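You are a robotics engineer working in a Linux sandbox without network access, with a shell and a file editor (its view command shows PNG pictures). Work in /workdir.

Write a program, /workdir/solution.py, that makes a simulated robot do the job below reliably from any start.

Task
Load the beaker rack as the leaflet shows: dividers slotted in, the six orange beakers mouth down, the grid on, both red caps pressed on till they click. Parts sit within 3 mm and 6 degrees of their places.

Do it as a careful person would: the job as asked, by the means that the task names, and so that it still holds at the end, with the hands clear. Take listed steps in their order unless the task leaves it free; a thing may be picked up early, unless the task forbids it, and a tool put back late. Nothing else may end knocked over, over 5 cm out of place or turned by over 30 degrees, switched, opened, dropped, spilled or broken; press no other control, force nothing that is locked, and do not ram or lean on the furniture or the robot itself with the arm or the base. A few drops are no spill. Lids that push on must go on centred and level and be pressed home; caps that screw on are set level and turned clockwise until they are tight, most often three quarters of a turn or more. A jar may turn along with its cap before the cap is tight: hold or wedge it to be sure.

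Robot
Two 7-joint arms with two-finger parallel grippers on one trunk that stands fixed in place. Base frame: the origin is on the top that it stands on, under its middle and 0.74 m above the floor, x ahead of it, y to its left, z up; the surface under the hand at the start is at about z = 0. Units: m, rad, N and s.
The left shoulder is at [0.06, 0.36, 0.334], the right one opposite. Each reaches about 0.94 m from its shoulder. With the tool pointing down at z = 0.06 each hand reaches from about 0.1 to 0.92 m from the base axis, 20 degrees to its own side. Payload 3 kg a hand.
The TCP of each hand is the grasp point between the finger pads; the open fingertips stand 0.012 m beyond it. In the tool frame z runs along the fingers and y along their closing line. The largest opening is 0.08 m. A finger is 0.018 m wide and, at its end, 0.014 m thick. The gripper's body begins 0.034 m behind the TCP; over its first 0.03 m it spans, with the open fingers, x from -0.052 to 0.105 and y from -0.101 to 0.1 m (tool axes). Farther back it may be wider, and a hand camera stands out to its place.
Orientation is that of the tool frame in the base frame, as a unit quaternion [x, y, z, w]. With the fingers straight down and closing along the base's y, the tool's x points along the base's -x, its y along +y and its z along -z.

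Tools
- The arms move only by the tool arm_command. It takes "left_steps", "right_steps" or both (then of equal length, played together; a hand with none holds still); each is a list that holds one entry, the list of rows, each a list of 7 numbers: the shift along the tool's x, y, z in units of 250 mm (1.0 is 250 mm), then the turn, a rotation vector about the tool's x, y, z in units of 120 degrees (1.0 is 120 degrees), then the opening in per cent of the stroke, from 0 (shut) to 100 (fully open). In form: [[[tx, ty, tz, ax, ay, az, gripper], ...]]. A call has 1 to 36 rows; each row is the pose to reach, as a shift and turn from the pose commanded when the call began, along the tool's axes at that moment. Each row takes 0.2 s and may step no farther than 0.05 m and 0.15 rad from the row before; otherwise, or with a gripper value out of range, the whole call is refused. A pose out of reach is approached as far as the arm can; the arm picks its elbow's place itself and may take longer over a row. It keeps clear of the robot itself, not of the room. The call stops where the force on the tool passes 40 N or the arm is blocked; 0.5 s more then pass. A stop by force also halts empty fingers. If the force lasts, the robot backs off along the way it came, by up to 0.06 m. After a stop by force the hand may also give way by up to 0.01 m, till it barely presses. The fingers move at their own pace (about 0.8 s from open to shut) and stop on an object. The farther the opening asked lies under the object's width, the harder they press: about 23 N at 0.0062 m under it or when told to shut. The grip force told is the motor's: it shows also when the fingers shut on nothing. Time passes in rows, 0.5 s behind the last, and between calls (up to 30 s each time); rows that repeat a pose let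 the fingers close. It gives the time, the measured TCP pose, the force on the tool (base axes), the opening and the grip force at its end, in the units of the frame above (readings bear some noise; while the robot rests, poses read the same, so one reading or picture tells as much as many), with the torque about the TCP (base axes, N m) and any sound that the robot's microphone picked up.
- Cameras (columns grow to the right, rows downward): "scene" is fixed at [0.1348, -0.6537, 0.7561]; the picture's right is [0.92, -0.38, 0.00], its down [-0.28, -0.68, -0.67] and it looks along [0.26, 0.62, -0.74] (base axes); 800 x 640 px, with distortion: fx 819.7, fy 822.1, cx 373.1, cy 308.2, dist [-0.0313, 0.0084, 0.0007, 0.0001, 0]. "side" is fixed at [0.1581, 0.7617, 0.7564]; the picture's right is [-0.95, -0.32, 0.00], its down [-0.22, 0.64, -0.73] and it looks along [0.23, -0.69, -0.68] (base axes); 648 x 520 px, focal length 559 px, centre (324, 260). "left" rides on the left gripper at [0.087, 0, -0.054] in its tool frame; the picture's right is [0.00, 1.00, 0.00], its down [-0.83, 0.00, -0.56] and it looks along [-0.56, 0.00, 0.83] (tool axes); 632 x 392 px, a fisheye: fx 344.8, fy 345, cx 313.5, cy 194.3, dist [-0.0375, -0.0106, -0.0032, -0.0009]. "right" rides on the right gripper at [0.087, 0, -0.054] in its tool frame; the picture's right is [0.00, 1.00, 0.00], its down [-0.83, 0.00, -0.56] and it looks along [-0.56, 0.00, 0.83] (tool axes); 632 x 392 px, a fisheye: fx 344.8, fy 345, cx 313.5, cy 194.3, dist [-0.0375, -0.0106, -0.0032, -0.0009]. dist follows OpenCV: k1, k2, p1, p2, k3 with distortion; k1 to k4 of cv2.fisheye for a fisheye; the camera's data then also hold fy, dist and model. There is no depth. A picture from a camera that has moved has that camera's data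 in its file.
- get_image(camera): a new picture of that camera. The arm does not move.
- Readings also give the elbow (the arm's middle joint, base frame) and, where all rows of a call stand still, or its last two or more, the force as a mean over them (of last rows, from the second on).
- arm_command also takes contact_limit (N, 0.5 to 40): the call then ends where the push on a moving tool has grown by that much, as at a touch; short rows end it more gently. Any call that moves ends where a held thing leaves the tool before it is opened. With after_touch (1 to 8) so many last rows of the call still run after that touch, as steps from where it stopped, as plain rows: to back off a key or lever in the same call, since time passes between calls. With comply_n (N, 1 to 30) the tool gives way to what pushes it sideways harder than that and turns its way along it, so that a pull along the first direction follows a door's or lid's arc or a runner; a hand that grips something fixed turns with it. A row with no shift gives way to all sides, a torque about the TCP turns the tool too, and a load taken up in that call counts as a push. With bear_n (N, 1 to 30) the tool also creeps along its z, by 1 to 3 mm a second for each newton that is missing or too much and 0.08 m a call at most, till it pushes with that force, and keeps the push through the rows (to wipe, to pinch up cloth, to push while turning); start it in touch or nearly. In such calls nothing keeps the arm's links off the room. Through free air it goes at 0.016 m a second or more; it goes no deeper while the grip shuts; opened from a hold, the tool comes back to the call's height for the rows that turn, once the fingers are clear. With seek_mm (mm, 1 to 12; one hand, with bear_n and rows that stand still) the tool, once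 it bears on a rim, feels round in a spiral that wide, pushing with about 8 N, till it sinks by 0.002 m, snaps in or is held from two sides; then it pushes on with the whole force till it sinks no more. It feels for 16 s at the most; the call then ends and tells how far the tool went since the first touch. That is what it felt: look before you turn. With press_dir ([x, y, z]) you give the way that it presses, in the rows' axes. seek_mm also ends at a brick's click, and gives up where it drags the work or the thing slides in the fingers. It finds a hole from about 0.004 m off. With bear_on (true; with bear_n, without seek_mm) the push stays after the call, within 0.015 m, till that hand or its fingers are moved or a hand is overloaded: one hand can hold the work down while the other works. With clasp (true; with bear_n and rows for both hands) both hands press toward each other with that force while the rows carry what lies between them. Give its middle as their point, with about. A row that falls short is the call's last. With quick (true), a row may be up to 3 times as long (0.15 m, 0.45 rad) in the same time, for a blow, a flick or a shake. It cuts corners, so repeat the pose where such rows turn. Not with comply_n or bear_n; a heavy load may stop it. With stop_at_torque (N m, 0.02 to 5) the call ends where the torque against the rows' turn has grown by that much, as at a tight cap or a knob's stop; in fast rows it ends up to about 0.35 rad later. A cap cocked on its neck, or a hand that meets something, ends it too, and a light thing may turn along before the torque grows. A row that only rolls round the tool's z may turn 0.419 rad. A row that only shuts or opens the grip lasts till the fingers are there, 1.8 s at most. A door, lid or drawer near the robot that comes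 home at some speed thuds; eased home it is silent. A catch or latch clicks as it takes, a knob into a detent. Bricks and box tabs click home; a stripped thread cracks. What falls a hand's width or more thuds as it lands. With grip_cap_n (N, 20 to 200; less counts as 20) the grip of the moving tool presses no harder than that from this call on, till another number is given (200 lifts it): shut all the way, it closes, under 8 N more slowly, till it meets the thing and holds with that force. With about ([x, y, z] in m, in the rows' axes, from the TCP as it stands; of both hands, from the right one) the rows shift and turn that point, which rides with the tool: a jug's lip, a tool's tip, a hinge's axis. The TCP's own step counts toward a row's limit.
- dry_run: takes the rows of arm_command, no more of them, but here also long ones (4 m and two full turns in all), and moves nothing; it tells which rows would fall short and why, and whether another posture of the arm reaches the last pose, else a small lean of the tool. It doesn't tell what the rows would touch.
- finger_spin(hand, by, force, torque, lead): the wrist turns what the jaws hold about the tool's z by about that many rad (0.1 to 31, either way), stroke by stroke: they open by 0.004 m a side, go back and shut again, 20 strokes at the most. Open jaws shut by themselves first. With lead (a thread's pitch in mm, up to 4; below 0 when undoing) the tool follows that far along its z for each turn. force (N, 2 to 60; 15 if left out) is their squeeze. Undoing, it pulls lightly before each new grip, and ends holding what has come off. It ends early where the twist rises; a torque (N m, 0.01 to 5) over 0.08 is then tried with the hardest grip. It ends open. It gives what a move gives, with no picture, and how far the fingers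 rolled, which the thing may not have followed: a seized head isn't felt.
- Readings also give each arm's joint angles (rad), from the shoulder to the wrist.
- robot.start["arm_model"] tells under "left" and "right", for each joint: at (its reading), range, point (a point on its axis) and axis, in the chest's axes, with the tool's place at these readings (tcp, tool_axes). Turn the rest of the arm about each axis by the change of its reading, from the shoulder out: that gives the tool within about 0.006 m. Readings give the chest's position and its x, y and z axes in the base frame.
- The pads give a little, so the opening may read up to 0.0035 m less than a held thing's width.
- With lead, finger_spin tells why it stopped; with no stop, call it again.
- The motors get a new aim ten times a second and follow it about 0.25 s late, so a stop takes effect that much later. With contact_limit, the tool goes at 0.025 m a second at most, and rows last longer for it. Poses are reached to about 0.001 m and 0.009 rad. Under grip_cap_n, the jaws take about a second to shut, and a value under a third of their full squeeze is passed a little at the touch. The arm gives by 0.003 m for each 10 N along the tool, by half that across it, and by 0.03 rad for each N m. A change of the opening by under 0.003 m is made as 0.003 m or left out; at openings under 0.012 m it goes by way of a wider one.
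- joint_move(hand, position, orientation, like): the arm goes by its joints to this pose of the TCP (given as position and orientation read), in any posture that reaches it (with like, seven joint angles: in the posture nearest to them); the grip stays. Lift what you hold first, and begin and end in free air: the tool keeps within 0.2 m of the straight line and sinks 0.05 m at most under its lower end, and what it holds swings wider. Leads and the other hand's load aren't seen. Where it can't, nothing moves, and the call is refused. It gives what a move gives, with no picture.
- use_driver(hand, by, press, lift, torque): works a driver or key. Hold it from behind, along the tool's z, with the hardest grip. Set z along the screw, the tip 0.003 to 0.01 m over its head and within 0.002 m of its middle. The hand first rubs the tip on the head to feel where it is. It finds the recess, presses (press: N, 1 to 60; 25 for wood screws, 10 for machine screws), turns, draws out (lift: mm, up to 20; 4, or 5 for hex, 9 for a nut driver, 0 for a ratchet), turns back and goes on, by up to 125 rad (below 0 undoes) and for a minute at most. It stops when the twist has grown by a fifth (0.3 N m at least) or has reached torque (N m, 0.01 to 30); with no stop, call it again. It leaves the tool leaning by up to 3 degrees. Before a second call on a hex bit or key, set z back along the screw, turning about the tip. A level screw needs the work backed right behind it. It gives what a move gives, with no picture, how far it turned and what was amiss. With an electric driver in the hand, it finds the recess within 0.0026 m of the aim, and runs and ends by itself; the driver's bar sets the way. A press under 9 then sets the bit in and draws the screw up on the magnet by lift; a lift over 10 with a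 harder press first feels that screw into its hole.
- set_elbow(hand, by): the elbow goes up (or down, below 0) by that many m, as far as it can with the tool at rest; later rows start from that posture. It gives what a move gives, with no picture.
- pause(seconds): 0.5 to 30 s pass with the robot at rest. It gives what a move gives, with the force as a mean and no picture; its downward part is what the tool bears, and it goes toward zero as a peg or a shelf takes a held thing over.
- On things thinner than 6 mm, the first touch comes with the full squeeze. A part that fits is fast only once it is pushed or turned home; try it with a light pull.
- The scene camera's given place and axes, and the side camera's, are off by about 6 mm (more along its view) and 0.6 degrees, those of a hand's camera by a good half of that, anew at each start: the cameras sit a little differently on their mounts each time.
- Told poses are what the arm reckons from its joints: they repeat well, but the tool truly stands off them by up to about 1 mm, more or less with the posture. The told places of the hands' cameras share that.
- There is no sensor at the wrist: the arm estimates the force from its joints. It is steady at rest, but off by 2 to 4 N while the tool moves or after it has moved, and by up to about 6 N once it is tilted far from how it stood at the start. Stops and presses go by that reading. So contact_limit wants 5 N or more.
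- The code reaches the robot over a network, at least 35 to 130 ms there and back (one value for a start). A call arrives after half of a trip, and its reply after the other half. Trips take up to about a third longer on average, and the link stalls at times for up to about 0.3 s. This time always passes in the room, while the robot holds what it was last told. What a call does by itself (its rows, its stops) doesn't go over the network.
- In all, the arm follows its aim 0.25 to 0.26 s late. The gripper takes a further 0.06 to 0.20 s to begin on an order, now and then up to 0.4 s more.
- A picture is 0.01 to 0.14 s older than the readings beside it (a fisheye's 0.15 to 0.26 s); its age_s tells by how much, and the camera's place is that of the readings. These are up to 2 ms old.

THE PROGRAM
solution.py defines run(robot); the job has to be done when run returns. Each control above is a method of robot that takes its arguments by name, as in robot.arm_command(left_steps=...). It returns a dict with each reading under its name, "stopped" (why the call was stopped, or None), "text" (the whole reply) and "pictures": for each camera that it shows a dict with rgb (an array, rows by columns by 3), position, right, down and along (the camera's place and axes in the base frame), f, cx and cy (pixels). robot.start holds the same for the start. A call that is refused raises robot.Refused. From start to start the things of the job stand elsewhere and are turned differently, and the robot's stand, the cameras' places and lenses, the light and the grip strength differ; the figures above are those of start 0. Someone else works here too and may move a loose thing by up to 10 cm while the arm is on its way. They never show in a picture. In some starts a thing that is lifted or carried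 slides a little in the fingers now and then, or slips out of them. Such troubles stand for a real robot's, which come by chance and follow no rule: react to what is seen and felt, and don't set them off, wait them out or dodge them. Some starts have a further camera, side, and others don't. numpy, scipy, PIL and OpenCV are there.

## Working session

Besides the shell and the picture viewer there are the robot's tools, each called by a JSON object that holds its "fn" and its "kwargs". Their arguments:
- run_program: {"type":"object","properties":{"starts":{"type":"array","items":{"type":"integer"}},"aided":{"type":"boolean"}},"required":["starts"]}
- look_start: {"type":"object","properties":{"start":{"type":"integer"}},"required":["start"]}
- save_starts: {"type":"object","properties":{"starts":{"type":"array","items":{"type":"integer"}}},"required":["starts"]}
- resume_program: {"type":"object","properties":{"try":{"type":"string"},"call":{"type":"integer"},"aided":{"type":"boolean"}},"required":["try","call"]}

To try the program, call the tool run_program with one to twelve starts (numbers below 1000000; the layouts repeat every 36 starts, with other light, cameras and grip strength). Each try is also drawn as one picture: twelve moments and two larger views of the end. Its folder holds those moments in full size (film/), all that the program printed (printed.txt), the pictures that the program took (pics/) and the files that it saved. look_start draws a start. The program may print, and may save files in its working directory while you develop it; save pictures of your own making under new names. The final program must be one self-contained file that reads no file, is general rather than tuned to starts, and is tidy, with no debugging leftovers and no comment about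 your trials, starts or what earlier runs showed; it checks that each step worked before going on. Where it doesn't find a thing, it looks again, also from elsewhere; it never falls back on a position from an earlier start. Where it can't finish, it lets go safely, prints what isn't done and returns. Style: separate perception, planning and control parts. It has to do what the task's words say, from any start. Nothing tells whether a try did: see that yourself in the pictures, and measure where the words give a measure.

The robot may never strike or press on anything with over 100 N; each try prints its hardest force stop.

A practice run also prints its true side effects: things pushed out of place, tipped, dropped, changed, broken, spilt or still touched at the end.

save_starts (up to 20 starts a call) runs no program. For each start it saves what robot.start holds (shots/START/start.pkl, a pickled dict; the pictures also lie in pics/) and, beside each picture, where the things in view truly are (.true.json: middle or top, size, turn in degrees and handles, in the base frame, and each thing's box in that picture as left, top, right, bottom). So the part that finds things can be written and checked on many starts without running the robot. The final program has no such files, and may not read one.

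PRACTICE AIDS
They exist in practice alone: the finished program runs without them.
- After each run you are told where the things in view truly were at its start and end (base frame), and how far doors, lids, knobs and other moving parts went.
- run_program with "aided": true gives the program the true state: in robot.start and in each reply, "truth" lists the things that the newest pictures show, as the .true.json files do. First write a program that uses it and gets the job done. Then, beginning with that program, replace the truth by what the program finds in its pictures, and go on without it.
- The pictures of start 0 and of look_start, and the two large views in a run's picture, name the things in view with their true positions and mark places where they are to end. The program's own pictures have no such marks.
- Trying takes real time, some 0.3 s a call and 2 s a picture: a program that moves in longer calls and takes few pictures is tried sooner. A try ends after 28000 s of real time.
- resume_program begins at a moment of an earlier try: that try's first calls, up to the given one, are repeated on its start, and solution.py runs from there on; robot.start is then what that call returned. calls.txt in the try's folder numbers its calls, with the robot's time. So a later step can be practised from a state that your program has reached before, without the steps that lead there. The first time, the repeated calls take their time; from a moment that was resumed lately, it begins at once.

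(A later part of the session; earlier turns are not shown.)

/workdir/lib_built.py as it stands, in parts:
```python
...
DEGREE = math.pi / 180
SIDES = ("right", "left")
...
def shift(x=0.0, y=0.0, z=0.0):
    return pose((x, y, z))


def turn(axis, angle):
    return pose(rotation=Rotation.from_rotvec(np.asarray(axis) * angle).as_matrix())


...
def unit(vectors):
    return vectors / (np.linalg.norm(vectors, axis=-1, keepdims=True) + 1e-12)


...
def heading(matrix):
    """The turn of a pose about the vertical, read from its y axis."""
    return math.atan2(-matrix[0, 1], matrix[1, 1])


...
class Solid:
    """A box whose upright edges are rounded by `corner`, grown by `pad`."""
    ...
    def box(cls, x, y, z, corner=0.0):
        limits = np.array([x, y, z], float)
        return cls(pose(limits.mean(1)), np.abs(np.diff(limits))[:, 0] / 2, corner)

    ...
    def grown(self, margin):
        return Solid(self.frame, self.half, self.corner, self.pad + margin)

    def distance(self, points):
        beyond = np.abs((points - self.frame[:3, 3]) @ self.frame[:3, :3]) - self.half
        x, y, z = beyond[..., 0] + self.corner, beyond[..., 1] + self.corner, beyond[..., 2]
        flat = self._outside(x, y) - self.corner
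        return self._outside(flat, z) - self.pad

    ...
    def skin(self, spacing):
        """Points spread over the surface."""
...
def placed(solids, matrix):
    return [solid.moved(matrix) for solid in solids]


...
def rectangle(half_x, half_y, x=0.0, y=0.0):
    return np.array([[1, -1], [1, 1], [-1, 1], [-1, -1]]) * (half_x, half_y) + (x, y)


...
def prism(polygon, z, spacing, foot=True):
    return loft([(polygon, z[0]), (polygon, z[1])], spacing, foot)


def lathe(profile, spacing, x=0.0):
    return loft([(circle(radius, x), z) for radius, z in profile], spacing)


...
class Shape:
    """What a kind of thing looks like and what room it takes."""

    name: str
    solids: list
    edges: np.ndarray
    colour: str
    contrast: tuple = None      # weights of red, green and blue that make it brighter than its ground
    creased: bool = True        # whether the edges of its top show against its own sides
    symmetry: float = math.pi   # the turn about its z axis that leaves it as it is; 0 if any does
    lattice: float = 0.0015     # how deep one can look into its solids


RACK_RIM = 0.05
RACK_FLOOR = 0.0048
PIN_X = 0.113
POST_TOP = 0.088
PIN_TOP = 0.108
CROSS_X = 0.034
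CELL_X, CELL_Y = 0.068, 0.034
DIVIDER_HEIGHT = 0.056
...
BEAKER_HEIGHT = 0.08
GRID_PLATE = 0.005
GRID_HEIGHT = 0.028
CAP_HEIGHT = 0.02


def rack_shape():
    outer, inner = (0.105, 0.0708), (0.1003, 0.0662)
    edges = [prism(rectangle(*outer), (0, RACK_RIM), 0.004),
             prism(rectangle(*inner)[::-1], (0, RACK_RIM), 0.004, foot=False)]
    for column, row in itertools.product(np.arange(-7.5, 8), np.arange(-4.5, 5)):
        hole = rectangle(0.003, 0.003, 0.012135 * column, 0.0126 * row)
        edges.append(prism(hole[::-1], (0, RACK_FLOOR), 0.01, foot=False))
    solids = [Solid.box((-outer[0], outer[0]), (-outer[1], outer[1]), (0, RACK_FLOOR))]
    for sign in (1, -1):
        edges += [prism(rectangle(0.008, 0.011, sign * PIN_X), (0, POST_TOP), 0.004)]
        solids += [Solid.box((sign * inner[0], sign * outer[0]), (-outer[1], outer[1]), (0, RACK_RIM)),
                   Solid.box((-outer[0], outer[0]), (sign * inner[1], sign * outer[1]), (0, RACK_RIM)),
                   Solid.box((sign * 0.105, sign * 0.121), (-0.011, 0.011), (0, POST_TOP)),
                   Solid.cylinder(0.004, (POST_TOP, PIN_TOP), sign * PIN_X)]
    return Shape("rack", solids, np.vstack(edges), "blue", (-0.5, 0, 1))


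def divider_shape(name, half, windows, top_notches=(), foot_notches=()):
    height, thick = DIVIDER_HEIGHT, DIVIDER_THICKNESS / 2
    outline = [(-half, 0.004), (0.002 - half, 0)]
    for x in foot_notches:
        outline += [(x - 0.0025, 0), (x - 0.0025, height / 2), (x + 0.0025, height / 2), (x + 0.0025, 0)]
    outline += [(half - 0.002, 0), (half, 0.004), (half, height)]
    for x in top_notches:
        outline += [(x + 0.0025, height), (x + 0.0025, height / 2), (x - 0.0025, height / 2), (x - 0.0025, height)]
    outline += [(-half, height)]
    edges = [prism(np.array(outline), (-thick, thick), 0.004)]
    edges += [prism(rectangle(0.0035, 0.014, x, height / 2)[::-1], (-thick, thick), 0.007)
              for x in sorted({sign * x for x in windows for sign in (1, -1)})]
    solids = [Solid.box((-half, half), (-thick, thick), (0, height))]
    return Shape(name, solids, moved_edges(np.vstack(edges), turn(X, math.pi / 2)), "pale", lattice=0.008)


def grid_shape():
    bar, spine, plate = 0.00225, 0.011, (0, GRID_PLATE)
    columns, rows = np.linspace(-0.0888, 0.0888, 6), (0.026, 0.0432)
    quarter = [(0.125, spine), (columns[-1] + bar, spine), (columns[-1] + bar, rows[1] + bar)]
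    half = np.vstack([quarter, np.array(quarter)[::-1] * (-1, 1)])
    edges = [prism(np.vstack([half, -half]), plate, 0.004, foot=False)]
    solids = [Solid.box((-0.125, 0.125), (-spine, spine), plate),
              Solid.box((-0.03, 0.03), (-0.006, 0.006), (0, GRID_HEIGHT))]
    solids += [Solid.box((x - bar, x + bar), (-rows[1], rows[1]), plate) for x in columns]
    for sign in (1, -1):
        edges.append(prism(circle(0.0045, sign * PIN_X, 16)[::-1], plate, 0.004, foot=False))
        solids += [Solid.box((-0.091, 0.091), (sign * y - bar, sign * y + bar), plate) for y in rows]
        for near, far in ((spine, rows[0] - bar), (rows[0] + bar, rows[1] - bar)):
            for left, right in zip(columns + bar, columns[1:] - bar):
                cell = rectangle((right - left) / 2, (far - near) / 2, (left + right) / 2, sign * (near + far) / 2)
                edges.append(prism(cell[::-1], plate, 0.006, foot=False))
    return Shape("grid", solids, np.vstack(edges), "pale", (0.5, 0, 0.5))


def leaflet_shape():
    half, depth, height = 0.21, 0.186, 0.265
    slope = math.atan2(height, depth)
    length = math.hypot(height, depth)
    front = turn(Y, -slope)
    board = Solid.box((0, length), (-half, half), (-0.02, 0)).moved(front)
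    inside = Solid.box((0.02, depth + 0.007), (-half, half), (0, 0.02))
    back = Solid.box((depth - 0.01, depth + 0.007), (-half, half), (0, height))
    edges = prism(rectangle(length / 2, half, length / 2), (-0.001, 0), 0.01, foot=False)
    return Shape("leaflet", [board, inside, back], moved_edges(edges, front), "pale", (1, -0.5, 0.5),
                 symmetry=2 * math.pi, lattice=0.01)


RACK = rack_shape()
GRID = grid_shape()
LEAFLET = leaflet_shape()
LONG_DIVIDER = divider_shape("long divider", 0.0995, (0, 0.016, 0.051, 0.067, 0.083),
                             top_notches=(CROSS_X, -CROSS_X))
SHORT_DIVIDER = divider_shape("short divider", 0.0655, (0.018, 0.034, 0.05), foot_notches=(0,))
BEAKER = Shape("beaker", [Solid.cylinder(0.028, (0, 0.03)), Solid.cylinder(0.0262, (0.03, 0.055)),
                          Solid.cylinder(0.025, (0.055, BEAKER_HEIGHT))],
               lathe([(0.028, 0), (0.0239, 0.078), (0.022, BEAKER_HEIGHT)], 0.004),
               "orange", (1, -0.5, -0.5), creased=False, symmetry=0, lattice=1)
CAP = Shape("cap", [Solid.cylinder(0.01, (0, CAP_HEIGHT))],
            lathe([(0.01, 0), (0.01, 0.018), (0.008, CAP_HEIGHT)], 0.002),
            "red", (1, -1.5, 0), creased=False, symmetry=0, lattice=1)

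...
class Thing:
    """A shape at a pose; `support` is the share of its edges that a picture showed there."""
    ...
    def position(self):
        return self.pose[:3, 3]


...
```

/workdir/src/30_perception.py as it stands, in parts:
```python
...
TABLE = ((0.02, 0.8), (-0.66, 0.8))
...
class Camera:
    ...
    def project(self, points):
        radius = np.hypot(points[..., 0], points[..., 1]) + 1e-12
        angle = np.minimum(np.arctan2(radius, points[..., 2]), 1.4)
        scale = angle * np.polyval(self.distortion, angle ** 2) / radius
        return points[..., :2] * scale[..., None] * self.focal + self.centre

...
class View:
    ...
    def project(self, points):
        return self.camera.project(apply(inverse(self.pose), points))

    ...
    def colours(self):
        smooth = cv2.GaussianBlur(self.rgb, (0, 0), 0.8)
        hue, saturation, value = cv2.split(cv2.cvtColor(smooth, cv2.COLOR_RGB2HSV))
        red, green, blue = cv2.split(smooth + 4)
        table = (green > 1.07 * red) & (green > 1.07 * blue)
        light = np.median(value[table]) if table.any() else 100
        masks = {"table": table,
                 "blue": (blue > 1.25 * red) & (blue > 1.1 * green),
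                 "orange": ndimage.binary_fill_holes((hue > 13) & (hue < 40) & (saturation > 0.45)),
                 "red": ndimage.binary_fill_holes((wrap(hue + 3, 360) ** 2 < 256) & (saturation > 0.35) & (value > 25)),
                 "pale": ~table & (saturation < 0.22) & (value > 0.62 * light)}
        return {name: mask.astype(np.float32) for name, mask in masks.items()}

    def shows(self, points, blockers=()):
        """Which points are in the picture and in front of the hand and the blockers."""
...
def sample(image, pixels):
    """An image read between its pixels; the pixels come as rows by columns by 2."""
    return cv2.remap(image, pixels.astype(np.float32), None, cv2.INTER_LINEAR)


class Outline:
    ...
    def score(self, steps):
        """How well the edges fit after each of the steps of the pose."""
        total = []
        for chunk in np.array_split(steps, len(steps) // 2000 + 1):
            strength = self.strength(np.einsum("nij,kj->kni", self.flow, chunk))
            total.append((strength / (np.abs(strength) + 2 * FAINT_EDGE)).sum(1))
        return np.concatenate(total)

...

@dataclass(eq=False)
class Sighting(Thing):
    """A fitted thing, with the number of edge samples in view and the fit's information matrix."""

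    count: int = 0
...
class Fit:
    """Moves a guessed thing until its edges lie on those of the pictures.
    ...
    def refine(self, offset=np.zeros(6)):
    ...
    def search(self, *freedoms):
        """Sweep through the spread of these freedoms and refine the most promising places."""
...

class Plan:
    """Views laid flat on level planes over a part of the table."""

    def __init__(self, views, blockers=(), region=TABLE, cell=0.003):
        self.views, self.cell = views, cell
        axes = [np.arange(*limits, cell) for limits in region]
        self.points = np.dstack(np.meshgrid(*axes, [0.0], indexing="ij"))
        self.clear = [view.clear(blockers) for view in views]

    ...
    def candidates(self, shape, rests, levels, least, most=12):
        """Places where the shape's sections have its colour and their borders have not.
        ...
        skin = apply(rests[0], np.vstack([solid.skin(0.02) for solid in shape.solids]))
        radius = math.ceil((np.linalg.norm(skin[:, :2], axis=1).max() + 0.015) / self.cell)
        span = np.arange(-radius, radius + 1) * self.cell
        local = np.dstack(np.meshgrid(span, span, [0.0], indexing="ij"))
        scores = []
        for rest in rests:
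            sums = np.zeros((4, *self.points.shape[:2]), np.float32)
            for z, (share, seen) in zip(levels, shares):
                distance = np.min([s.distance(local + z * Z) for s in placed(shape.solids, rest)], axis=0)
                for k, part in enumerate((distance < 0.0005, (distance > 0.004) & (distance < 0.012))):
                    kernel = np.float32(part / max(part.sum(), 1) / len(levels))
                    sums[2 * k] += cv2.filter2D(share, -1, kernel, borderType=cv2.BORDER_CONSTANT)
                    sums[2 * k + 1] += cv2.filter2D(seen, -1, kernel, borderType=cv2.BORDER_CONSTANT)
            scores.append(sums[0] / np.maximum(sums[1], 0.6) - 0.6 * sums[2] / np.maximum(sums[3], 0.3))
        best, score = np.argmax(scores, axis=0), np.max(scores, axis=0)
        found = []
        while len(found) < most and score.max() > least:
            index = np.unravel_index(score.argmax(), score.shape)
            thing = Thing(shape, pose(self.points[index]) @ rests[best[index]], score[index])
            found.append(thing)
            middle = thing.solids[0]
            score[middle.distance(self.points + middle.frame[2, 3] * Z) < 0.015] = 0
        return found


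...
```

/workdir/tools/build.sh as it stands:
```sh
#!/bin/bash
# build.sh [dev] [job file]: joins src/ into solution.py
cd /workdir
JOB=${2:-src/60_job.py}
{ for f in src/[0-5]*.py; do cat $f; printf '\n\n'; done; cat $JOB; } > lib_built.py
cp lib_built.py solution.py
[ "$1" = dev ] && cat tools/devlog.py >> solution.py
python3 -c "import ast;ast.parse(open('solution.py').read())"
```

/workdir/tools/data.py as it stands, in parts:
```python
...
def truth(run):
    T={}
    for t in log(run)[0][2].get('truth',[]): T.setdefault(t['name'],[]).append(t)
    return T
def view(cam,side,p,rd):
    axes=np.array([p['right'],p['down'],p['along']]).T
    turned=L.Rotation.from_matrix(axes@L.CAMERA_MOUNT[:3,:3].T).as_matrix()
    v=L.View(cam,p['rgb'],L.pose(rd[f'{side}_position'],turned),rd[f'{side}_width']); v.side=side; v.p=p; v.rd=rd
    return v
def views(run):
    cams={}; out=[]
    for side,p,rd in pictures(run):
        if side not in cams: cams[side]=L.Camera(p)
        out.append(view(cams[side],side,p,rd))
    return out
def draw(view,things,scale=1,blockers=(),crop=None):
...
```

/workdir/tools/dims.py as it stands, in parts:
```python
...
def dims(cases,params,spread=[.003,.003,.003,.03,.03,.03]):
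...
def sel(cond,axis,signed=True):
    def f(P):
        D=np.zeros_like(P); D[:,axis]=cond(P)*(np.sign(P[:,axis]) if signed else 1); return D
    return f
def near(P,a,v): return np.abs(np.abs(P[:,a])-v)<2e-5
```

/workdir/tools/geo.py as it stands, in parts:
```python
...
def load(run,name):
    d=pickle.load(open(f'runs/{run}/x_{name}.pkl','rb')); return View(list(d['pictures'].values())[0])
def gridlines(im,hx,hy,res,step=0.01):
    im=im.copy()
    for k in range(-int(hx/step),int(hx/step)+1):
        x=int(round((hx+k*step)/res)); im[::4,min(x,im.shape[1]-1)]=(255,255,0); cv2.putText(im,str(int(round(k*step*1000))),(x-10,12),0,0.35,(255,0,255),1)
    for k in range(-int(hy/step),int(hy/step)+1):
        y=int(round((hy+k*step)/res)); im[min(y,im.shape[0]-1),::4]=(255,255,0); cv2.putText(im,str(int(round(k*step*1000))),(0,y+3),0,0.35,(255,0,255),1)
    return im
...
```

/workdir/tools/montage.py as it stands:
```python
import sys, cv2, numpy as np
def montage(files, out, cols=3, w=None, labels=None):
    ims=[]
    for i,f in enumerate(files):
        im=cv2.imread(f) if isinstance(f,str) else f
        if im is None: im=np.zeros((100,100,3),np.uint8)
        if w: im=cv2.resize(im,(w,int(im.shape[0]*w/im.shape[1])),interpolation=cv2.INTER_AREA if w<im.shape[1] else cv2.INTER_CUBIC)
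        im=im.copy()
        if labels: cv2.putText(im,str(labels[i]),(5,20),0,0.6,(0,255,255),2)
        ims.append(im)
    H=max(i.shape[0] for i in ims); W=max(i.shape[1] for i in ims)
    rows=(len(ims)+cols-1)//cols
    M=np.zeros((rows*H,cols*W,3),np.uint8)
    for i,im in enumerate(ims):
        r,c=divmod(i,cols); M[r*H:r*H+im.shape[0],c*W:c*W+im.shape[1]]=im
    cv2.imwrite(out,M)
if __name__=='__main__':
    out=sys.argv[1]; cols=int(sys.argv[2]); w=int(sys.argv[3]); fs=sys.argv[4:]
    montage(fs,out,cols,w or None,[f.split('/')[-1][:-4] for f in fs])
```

View /workdir/tmp/a.png

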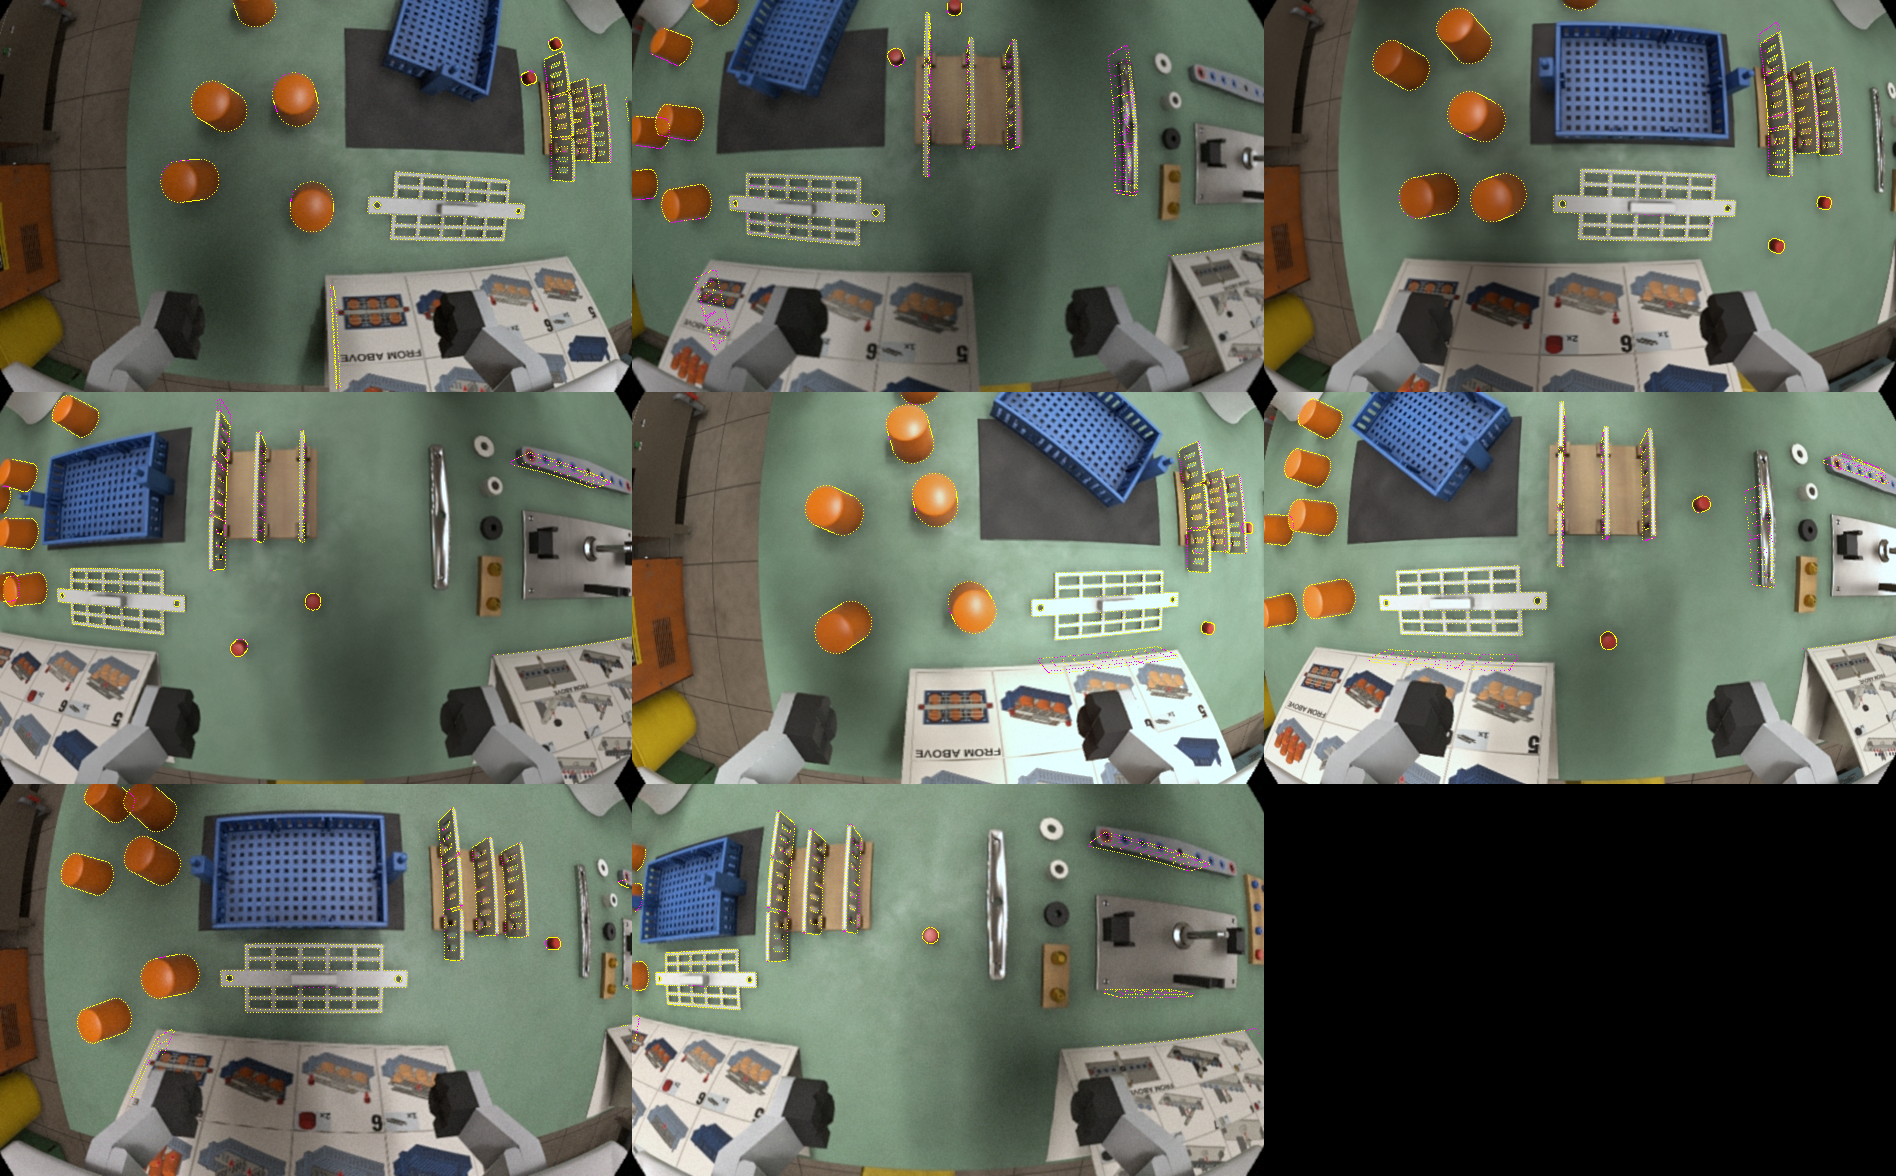

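```bash
cd /workdir && cat > tmp/t5.py <<'E'
import sys,time; sys.path.insert(0,'tools')
from dims import *
from geo import gridlines
from montage import montage
OUT=pickle.load(open('tmp/cal.pkl','rb')); ims=[]
for s,k,z in ((27,0,.008),(35,0,.008),(35,1,.021)):
    V=[v for v in views(f'007_start{s}') if v.side=='left']; V[0].camera.mount=OUT[s,'left'][0]
    c=truth(f'007_start{s}')['long divider'][0]['centre']; c=np.array([c[0],c[1]+.052,z])
    u=np.arange(-.08,.08,.00025); P=c+u[None,:,None]*X+u[:,None,None]*Y
    im=np.clip(sample(V[k].rgb,V[k].project(P)),0,255).astype(np.uint8)
    ims.append(gridlines(im,.08,.08,.00025)[...,::-1])
    if k==0:
        H=cv2.cvtColor(im.astype(np.float32),cv2.COLOR_RGB2HSV); print(np.percentile(H[380:480,200:440].reshape(-1,3),[5,50,95],axis=0))
montage(ims,'tmp/a.png',3)
# dims of beakers, caps, grid
cases={BEAKER:[],CAP:[],GRID:[],LONG_DIVIDER:[],SHORT_DIVIDER:[]}
for s in (8,9,15,23,27,35):
    V=views(f'007_start{s}'); T=truth(f'007_start{s}')
    for v in V: v.camera.mount=OUT[s,v.side][0]
    things=[Thing(sh,shift(*t['centre'][:2],t['foot_top_z'][0])@turn(Z,t['yaw']*DEGREE)) for sh,n in ((BEAKER,'orange beaker'),(CAP,'red locking cap'),(GRID,'hold-down grid'),(LONG_DIVIDER,'long divider'),(SHORT_DIVIDER,'short divider')) for t in T[n]]+[Thing(RACK,OUT[s,'left'][1])]
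    for t in things[:-1]:
        bl=[q for o in things if o is not t for q in o.solids]
        W=[v for v in V if np.linalg.norm(v.eye-t.position)<0.42]
        f=Fit(t,W,[.002,.002,1e-4,1e-4,1e-4,.02],bl).refine(); cases[t.shape].append((f,W,bl))
sp=[.003,.003,1e-4,1e-4,1e-4,.02]
rad=lambda P:unit(P*[1,1,0])
dims(cases[BEAKER],dict(r0=lambda P:rad(P)*(1-P[:,2:]/.08),r1=lambda P:rad(P)*P[:,2:]/.08,h=sel(lambda P:P[:,2]>.0779,2),foot=sel(lambda P:P[:,2]<1e-5,2,False)),sp)
dims(cases[CAP],dict(r=rad,h=sel(lambda P:P[:,2]>.0179,2),foot=sel(lambda P:P[:,2]<1e-5,2,False)),sp)
dims(cases[GRID],dict(z=sel(lambda P:P[:,2]>0,2),sx=lambda P:P*[1/.09,0,0],sy=lambda P:P*[0,1/.045,0],spine=sel(lambda P:near(P,1,.011),1),end=sel(lambda P:near(P,0,.125),0),r1=sel(lambda P:near(P,1,.02375)|near(P,1,.02825),1),bar=lambda P:sel(lambda P:near(P,1,.02825)|near(P,1,.04545),1)(P)-sel(lambda P:near(P,1,.02375)|near(P,1,.04095),1)(P)),sp)
for sh,h in ((LONG_DIVIDER,.0995),(SHORT_DIVIDER,.0655)):
    dims(cases[sh],dict(end=sel(lambda P:near(P,0,h),0),top=sel(lambda P:near(P,2,.056),2),th=sel(lambda P:P[:,2]>-1,1),wt=sel(lambda P:near(P,2,.042),2),wb=sel(lambda P:near(P,2,.014),2)),sp)
    print([round(float(c[0].support),2) for c in cases[sh]])
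E
python3 tmp/t5.py
```

```text
[[ 31.03448105   0.33714285 162.        ]
 [ 33.           0.3508772  171.        ]
 [ 34.83870697   0.36309522 180.        ]]
[[ 29.52380943   0.33142856 169.        ]
 [ 31.52542496   0.35795453 175.        ]
 [ 34.2857132    0.37765959 186.        ]]
r0 -0.56(0.03), r1 -0.65(0.03), h +0.48(0.05), foot -0.29(0.07)
r -0.49(0.04), h -1.18(0.16), foot -0.06(0.16)
z +0.23(0.06), sx +0.35(0.03), sy -0.08(0.02), spine +0.08(0.03), end -0.13(0.08), r1 +0.13(0.03), bar +0.21(0.02)
end -0.35(0.05), top +0.09(0.05), th +0.01(0.02), wt +0.14(0.10), wb +0.10(0.09)
[0.83, 0.86, 0.87, 0.8, 0.86, 0.88]
end -0.27(0.05), top -0.06(0.06), th +0.07(0.03), wt +0.17(0.12), wb -0.48(0.12)
[0.84, 0.72, 0.88, 0.88, 0.83, 0.73, 0.87, 0.9, 0.88, 0.74, 0.88, 0.82]
```

View /workdir/tmp/a.png

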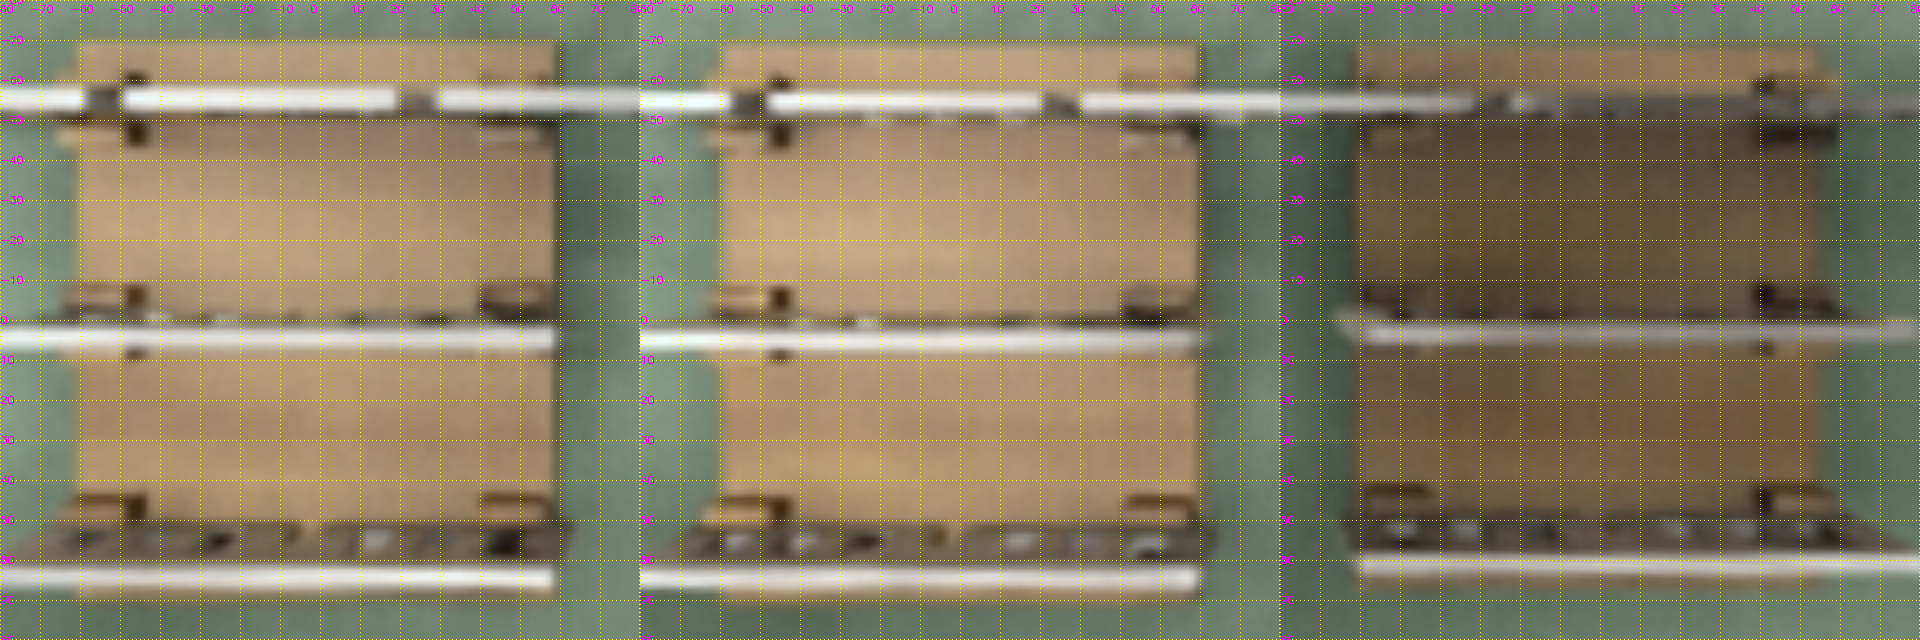

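```bash
cd /workdir && python3 - <<'E'
p='src/20_shapes.py'; s=open(p).read()
s=s.replace('''    colour: str
    contrast: tuple = None      # weights of red, green and blue that make it brighter than its ground
''','''    colour: str
    levels: tuple               # heights at which its sections tell it from other things
    contrast: tuple = None      # weights of red, green and blue that make it brighter than its ground
''')
s=s.replace("outer, inner = (0.105, 0.0708), (0.1003, 0.0662)","outer, inner = (0.1049, 0.0708), (0.1001, 0.0661)")
s=s.replace("RACK_RIM = 0.05\n","RACK_RIM = 0.0498\n").replace("POST_TOP = 0.088\n","POST_TOP = 0.0875\n")
s=s.replace("edges = [prism(rectangle(*outer), (0, RACK_RIM), 0.004),","edges = [prism(rectangle(*outer), (0.0007, RACK_RIM), 0.004),")
s=s.replace("rectangle(0.008, 0.011, sign * PIN_X), (0, POST_TOP)","rectangle(0.0079, 0.0107, sign * PIN_X), (0.0007, POST_TOP)")
s=s.replace("Solid.box((sign * 0.105, sign * 0.121), (-0.011, 0.011), (0, POST_TOP))","Solid.box((sign * 0.1051, sign * 0.1209), (-0.0107, 0.0107), (0, POST_TOP))")
s=s.replace('"blue", (-0.5, 0, 1))','"blue", (0.003, 0.048), (-0.5, 0, 1))')
s=s.replace('"pale", lattice=0.008)','"pale", (0.054,), lattice=0.008)')
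s=s.replace('"pale", (0.5, 0, 0.5))','"pale", (0.004,), (0.5, 0, 0.5))')
s=s.replace('"pale", (1, -0.5, 0.5),','"pale", (0.002,), (1, -0.5, 0.5),')
s=s.replace("np.linspace(-0.0888, 0.0888, 6)","np.linspace(-0.0891, 0.0891, 6)").replace("bar, spine, plate = 0.00225","bar, spine, plate = 0.0024")
s=s.replace('"long divider", 0.0995','"long divider", 0.0993').replace('"short divider", 0.0655','"short divider", 0.0653')
s=s.replace('''lathe([(0.028, 0), (0.0239, 0.078), (0.022, BEAKER_HEIGHT)], 0.004),
               "orange", (1''','''lathe([(0.0275, 0), (0.0234, 0.0785), (0.0218, BEAKER_HEIGHT)], 0.004),
               "orange", (0.004, 0.04, 0.076), (1''')
s=s.replace('''lathe([(0.01, 0), (0.01, 0.018), (0.008, CAP_HEIGHT)], 0.002),
            "red", (1''','''lathe([(0.0097, 0), (0.0097, 0.017), (0.0075, CAP_HEIGHT)], 0.002),
            "red", (0.002, 0.018), (1''')
s=s.replace('''

@dataclass(eq=False)
class Thing:''','''STAND = Shape("divider stand", [Solid.box((-0.06, 0.06), (-0.07, 0.07), (0, STAND_TOP))],
              prism(rectangle(0.06, 0.07), (0, STAND_TOP), 0.004, foot=False), "wood", (0.008,), (1, -1, 0))


@dataclass(eq=False)
class Place:
    """Where a part belongs in the rack, and the height of its foot where it first can touch."""

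    shape: Shape
    pose: np.ndarray
    mouth: float


PLACES = [Place(LONG_DIVIDER, shift(z=RACK_FLOOR), RACK_RIM)]
PLACES += [Place(SHORT_DIVIDER, shift(x, 0, RACK_FLOOR) @ turn(Z, math.pi / 2), RACK_RIM)
           for x in (CROSS_X, -CROSS_X)]
PLACES += [Place(BEAKER, shift(x, y, RACK_FLOOR), RACK_FLOOR + DIVIDER_HEIGHT)
           for x in (0, CELL_X, -CELL_X) for y in (CELL_Y, -CELL_Y)]
PLACES += [Place(GRID, shift(z=POST_TOP), PIN_TOP)]
PLACES += [Place(CAP, shift(x, 0, POST_TOP + GRID_PLATE), PIN_TOP) for x in (PIN_X, -PIN_X)]


@dataclass(eq=False)
class Thing:''')
s=s.replace("CAP_HEIGHT = 0.02\n","CAP_HEIGHT = 0.02\nSTAND_TOP = 0.008\nSTAND_SLOTS = (-0.052, 0, 0.052)\n")
s+='''
    def overlaps(self, other):
        middle = self.solids[0].frame[:3, 3]
        return other.solids[0].distance(middle) < 0.01
'''
open(p,'w').write(s)

p='src/30_perception.py'; s=open(p).read()
s=s.replace('''                 "pale": ~table''','''                 "wood": (hue > 18) & (hue < 46) & (saturation > 0.22) & (saturation < 0.62),
                 "dark": ~table & (saturation < 0.3) & (value < 0.62 * light),
                 "pale": ~table''')
s=s.replace('''            middle = thing.solids[0]
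            score[middle.distance(self.points + middle.frame[2, 3] * Z) < 0.015] = 0
''','''            score[footprint(thing.solids, self.points, levels[0]) < 0.015] = 0
            score[index] = 0
''')
s=s.replace("distance = np.min([s.distance(local + z * Z) for s in placed(shape.solids, rest)], axis=0)","distance = footprint(placed(shape.solids, rest), local, z)")
s=s.replace('''class Plan:''','''def footprint(solids, points, z):
    """The distance of the solids from points of the table raised to that height."""
    return np.min([solid.distance(points + z * Z) for solid in solids], axis=0)


class Plan:''')
s+='''

FIXED = 1e-4
ROUGH = (0.01, 0.01, 0.002, 0.01, 0.01, 0.06)
NEAR = (0.004, 0.004, 0.001, 0.005, 0.005, 0.03)
GOOD_SUPPORT = 0.55


def around(position, radius):
    return [(max(low, middle - radius), min(high, middle + radius))
            for middle, (low, high) in zip(position, TABLE)]


def locate(guess, views, spread, blockers=()):
    """Fit a thing that rests somewhere near its guess."""
    freedoms = (0, 1, 5) if guess.shape.symmetry else (0, 1)
    spread = [*spread[:5], spread[5] if guess.shape.symmetry else FIXED]
    return Fit(guess, views, spread, blockers).search(*freedoms)


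def plain(sighting, least=GOOD_SUPPORT):
    return sighting.count >= 20 and sighting.support >= least


def find(shape, plan, blockers, spread=ROUGH, turns=None, most=8):
    """The upright things of a shape that the plan's views show, the plainest first."""
    turns = np.arange(0, shape.symmetry or 0.01, 5 * DEGREE) if turns is None else turns
    guesses = plan.candidates(shape, [turn(Z, angle) for angle in turns], shape.levels, 0.3, most)
    sightings = [locate(guess, plan.views, spread, blockers) for guess in guesses]
    found = []
    for sighting in sorted(filter(plain, sightings), key=lambda s: -s.support):
        if not any(sighting.overlaps(other) for other in found):
            found.append(sighting)
    return found


class Bench:
    """What is known to be where."""

    def __init__(self, fixed):
        self.fixed = fixed
        self.leaflets, self.clutter = [], []
        self.rack = self.stand = None
        self.loose = []
        self.seated = {}

    def things(self):
        seated = [Thing(place.shape, self.rack.pose @ seat) for place, seat in self.seated.items()]
        return [thing for thing in (self.rack, self.stand) if thing] + self.loose + seated

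    def tall(self):
        return self.fixed + [solid for leaflet in self.leaflets for solid in leaflet.solids]

    def solids(self, *without):
        return self.tall() + [solid for thing in self.things() if thing not in without for solid in thing.solids]

    def backdrop(self):
        """The leaflets' faces, whose prints must not be taken for parts."""
        return [leaflet.solids[0].grown(0.004) for leaflet in self.leaflets]

    def wanted(self, shape):
        return sum(place.shape is shape and place not in self.seated for place in PLACES)

    def lying(self, shape):
        return [thing for thing in self.loose if thing.shape is shape]

    def read_leaflets(self, views):
        plan = Plan(views, region=((0.35, 0.95), (-0.8, 1.1)), cell=0.008)
        spread = (0.025, 0.06, FIXED, FIXED, FIXED, 0.05)
        self.leaflets = find(LEAFLET, plan, (), spread, np.arange(-12, 13, 3) * DEGREE, most=4)

    def read_rack(self, views):
        plan = Plan(views, self.backdrop(), cell=0.005)
        guesses = plan.candidates(RACK, [turn(Z, a) for a in np.arange(0, math.pi, 5 * DEGREE)], RACK.levels, 0.4, 1)
        return guesses[0] if guesses else None

    def read_dividers(self, views):
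        plan = Plan(views, self.backdrop(), cell=0.005)
        turns = [turn(Z, angle) for angle in np.arange(0, math.pi, 6 * DEGREE)]
        best = []
        for guess in plan.candidates(STAND, turns, STAND.levels, 0.2, 3):
            for quarter in (0, math.pi / 2):
                stand = locate(Thing(STAND, guess.pose @ turn(Z, quarter)), views, (0.02, 0.02, *ROUGH[2:5], 0.12))
                dividers = self._slotted(stand, views) if plain(stand, 0.4) else []
                if len(dividers) > len(best):
                    self.stand, best = stand, dividers
        self.loose = [t for t in self.loose if t.shape not in (LONG_DIVIDER, SHORT_DIVIDER)] + best

    def _slotted(self, stand, views):
        dividers = []
        for y in STAND_SLOTS:
            long, short = (locate(Thing(shape, stand.pose @ shift(0, y, STAND_TOP)), views, NEAR)
                           for shape in (LONG_DIVIDER, SHORT_DIVIDER))
            divider = long if long.support > short.support - 0.05 else short
            dividers += [divider] if plain(divider, 0.62) else []
        return dividers

    def read(self, shape, views, region=TABLE):
        """Bring the loose things of a shape up to date with the views."""
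        backdrop = self.backdrop()
        found = find(shape, Plan(views, backdrop, region), backdrop, most=self.wanted(shape) + 4)
        found = [thing for thing in found if self.rack.solids[0].distance(thing.position) > 0.005]
        old = self.lying(shape)
        unseen = [thing for thing in old if not any(thing.overlaps(new) for new in found)
                  and not self.exposed(thing, views)]
        self.loose = [thing for thing in self.loose if thing not in old] + (found + unseen)[:self.wanted(shape)]

    def exposed(self, thing, views):
        """Whether one of the views has most of the thing's place in sight."""
        points = np.vstack([solid.skin(0.015) for solid in thing.solids])
        return any(view.shows(points, self.solids(thing)).mean() > 0.7 for view in views)

    def replace(self, old, new):
        self.loose = [thing for thing in self.loose if thing is not old] + ([new] if new else [])
'''
open(p,'w').write(s)
E
tools/build.sh dev tmp/collect.py; cat > tmp/t4.py <<'E'
import sys,time; sys.path.insert(0,'tools')
from data import *
from lib_built import *
from montage import montage
OUT=pickle.load(open('tmp/cal.pkl','rb')); ims=[]
def short(t): return '%s(%.3f %.3f %.0f|%.2f)'%(t.shape.name[:2],*t.position[:2],np.degrees(heading(t.pose)),t.support)
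for s in [int(a) for a in sys.argv[1:]]:
    V=views(f'007_start{s}'); S=[v for side in SIDES for v in [w for w in V if w.side==side][:2]]
    t=time.time(); b=Bench([]); b.read_leaflets(S); l0=[short(x) for x in b.leaflets]; r=b.read_rack(S)
    for v in S: v.camera.mount=OUT[s,v.side][0]
    b.rack=Thing(RACK,OUT[s,'left'][1]); b.read_leaflets(S); b.read_dividers(S)
    for sh in (BEAKER,CAP,GRID): b.read(sh,S)
    print(s,*l0,'|',*[short(x) for x in b.leaflets+[b.stand]],' '.join(x.shape.name[:2]+'%.2f'%x.support for x in b.loose),'%.1fs'%(time.time()-t))
    ims+=[draw(S[2],b.things()+b.leaflets,1)]
montage(ims[:6],'tmp/a.png',3)
E
python3 tmp/t4.py 0 1 2 3 4 5 8 9 15 23 27 35
```

```text
0 le(0.557 0.816 -0|0.96) | le(0.557 0.800 -0|0.94) le(0.560 0.010 2|0.73) di(0.335 0.279 0|0.73) lo0.90 sh0.84 sh0.87 be0.93 be0.92 be0.91 be0.88 be0.85 be0.84 ca1.00 ca0.79 gr0.99 7.8s
1 le(0.561 0.671 -0|0.78) | le(0.547 -0.240 -3|0.87) le(0.559 0.627 -0|0.84) di(0.334 0.031 -0|0.63) lo0.86 sh0.92 sh0.84 be1.00 be1.00 be0.99 be0.99 be0.97 be0.87 ca1.00 ca1.00 gr0.99 7.3s
2 le(0.557 0.760 -0|0.98) le(0.559 -0.048 1|0.86) | le(0.558 0.768 -0|0.98) le(0.561 -0.047 1|0.74) di(0.335 0.230 0|0.67) lo0.76 sh0.90 sh0.78 be0.97 be0.97 be0.95 be0.89 be0.81 be0.77 ca1.00 ca0.98 gr1.00 7.5s
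3 le(0.512 0.816 0|1.00) | le(0.512 0.816 -0|0.96) le(0.495 0.079 1|0.64) di(0.286 0.280 -0|0.61) lo0.83 sh0.80 sh0.88 be0.82 be0.81 be0.79 be0.76 be0.75 be0.71 ca1.00 ca0.89 gr0.95 6.6sTraceback (most recent call last):
  File "/workdir/tmp/t4.py", line 13, in <module>
    print(s,*l0,'|',*[short(x) for x in b.leaflets+[b.stand]],' '.join(x.shape.name[:2]+'%.2f'%x.support for x in b.loose),'%.1fs'%(time.time()-t))
                      ~~~~~^^^
  File "/workdir/tmp/t4.py", line 6, in short
    def short(t): return '%s(%.3f %.3f %.0f|%.2f)'%(t.shape.name[:2],*t.position[:2],np.degrees(heading(t.pose)),t.support)
                                                    ^^^^^^^
AttributeError: 'NoneType' object has no attribute 'shape'
```

```bash
cd /workdir && cat > tmp/t6.py <<'E'
import sys,time; sys.path.insert(0,'tools')
from dims import *
from montage import montage
OUT=pickle.load(open('tmp/cal.pkl','rb')); ims=[]; cases=[]
def short(t): return '(%.3f %.3f %.0f|%.2f)'%(*t.position[:2],np.degrees(heading(t.pose)),t.support)
for s in (0,1,2,3,4,5,8,9,15,23,27,35):
    V=views(f'007_start{s}'); S=[v for side in SIDES for v in [w for w in V if w.side==side][:2]]
    plan = Plan(S, region=((0.35, 0.95), (-0.8, 1.1)), cell=0.008)
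    cl=plan.candidates(LEAFLET,[turn(Z,a) for a in np.arange(-12,13,3)*DEGREE],LEAFLET.levels,0.2,4)
    for v in S: v.camera.mount=OUT[s,v.side][0]
    b=Bench([]); b.read_leaflets(S); cases+=[(l,S,[]) for l in b.leaflets if l.position[1]<0.3]
    plan = Plan(S, b.backdrop(), cell=0.005)
    c=plan.candidates(STAND, [turn(Z, angle) for angle in np.arange(0, math.pi, 6 * DEGREE)], STAND.levels, 0.1, 3)
    print(s,'leaf',*map(short,cl),'stand',*map(short,c))
    if s in (3,4,8): ims+=[draw(S[0],b.leaflets+c[:1]),draw(S[2],b.leaflets+c[:1])]
dims(cases,dict(w=sel(lambda P:near(P,1,.21),1),slope=lambda P:P[:,2:]/.265*[1,0,0],foot=sel(lambda P:P[:,2]<1e-4,2,False),top=sel(lambda P:P[:,2]>.2649,2)),[.01,.01,1e-4,1e-4,1e-4,.03])
montage(ims,'tmp/a.png',3)
E
python3 tmp/t6.py
```

```text
0 leaf (0.558 0.816 -3|0.62) (0.558 -0.016 3|0.61) (0.542 0.800 6|0.61) (0.542 -0.016 -0|0.55) stand (0.335 0.275 6|0.68) (0.145 -0.485 90|0.62) (0.660 -0.585 18|0.59)
1 leaf (0.558 0.672 -0|0.79) (0.542 0.672 -0|0.69) (0.542 -0.240 -3|0.63) (0.526 0.672 -0|0.58) stand (0.335 0.030 -0|0.70) (0.335 0.790 48|0.34) (0.625 0.425 144|0.24)
2 leaf (0.550 0.760 -0|0.78) (0.534 0.752 6|0.68) (0.558 -0.048 -0|0.66) (0.518 0.744 12|0.61) stand (0.335 0.225 6|0.66) (0.440 -0.540 90|0.57) (0.525 -0.540 90|0.56)
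3 leaf (0.510 0.816 -0|0.66) (0.494 0.800 6|0.63) (0.486 0.072 3|0.61) (0.478 0.800 6|0.54) stand (0.285 0.275 -0|0.66) (0.155 -0.485 96|0.60) (0.655 -0.585 6|0.59)
4 leaf (0.558 0.664 -0|0.82) (0.542 0.664 -0|0.77) (0.622 -0.096 3|0.68) (0.558 -0.096 -0|0.65) stand (0.405 -0.640 90|0.70) (0.650 -0.640 84|0.69) (0.510 -0.640 90|0.69)
5 leaf (0.558 0.768 -0|0.77) (0.542 0.768 3|0.71) (0.550 -0.024 -0|0.66) (0.526 0.760 6|0.63) stand (0.335 0.220 6|0.66) (0.100 -0.540 90|0.60) (0.410 -0.540 90|0.58)
8 leaf (0.558 0.768 -0|0.75) (0.566 0.024 3|0.70) (0.542 0.760 6|0.68) (0.526 0.760 6|0.59) stand (0.335 0.220 6|0.66) (0.415 -0.540 90|0.57) (0.080 -0.545 150|0.57)
9 leaf (0.566 0.776 -3|0.71) (0.550 0.776 3|0.65) (0.622 -0.032 -0|0.65) (0.550 -0.032 -3|0.62) stand (0.335 0.220 6|0.68) (0.145 -0.550 -0|0.61) (0.390 -0.540 90|0.58)
15 leaf (0.542 -0.016 -0|0.64) (0.558 0.808 -0|0.63) (0.542 0.800 6|0.59) (0.526 0.792 12|0.54) stand (0.335 0.275 6|0.66) (0.665 -0.585 18|0.59) (0.590 -0.480 96|0.56)
23 leaf (0.566 0.664 -0|0.83) (0.550 0.664 -0|0.77) (0.558 -0.240 -0|0.67) (0.534 0.664 -0|0.65) stand (0.090 -0.640 90|0.77) (0.335 0.130 -0|0.69) (0.200 -0.640 90|0.68)
27 leaf (0.558 0.776 -0|0.74) (0.566 -0.040 -0|0.70) (0.542 0.768 6|0.67) (0.550 -0.048 3|0.58) stand (0.335 0.225 174|0.62) (0.435 -0.540 90|0.57) (0.520 -0.540 90|0.57)
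35 leaf (0.550 0.768 -0|0.74) (0.614 -0.104 -0|0.65) (0.534 0.760 6|0.64) (0.614 -0.336 -0|0.61) stand (0.335 0.225 6|0.66) (0.095 -0.535 84|0.60) (0.410 -0.540 90|0.57)
w +0.05(0.18), slope +3.28(1.11), foot +5.50(0.28), top +0.00(3.00)
```

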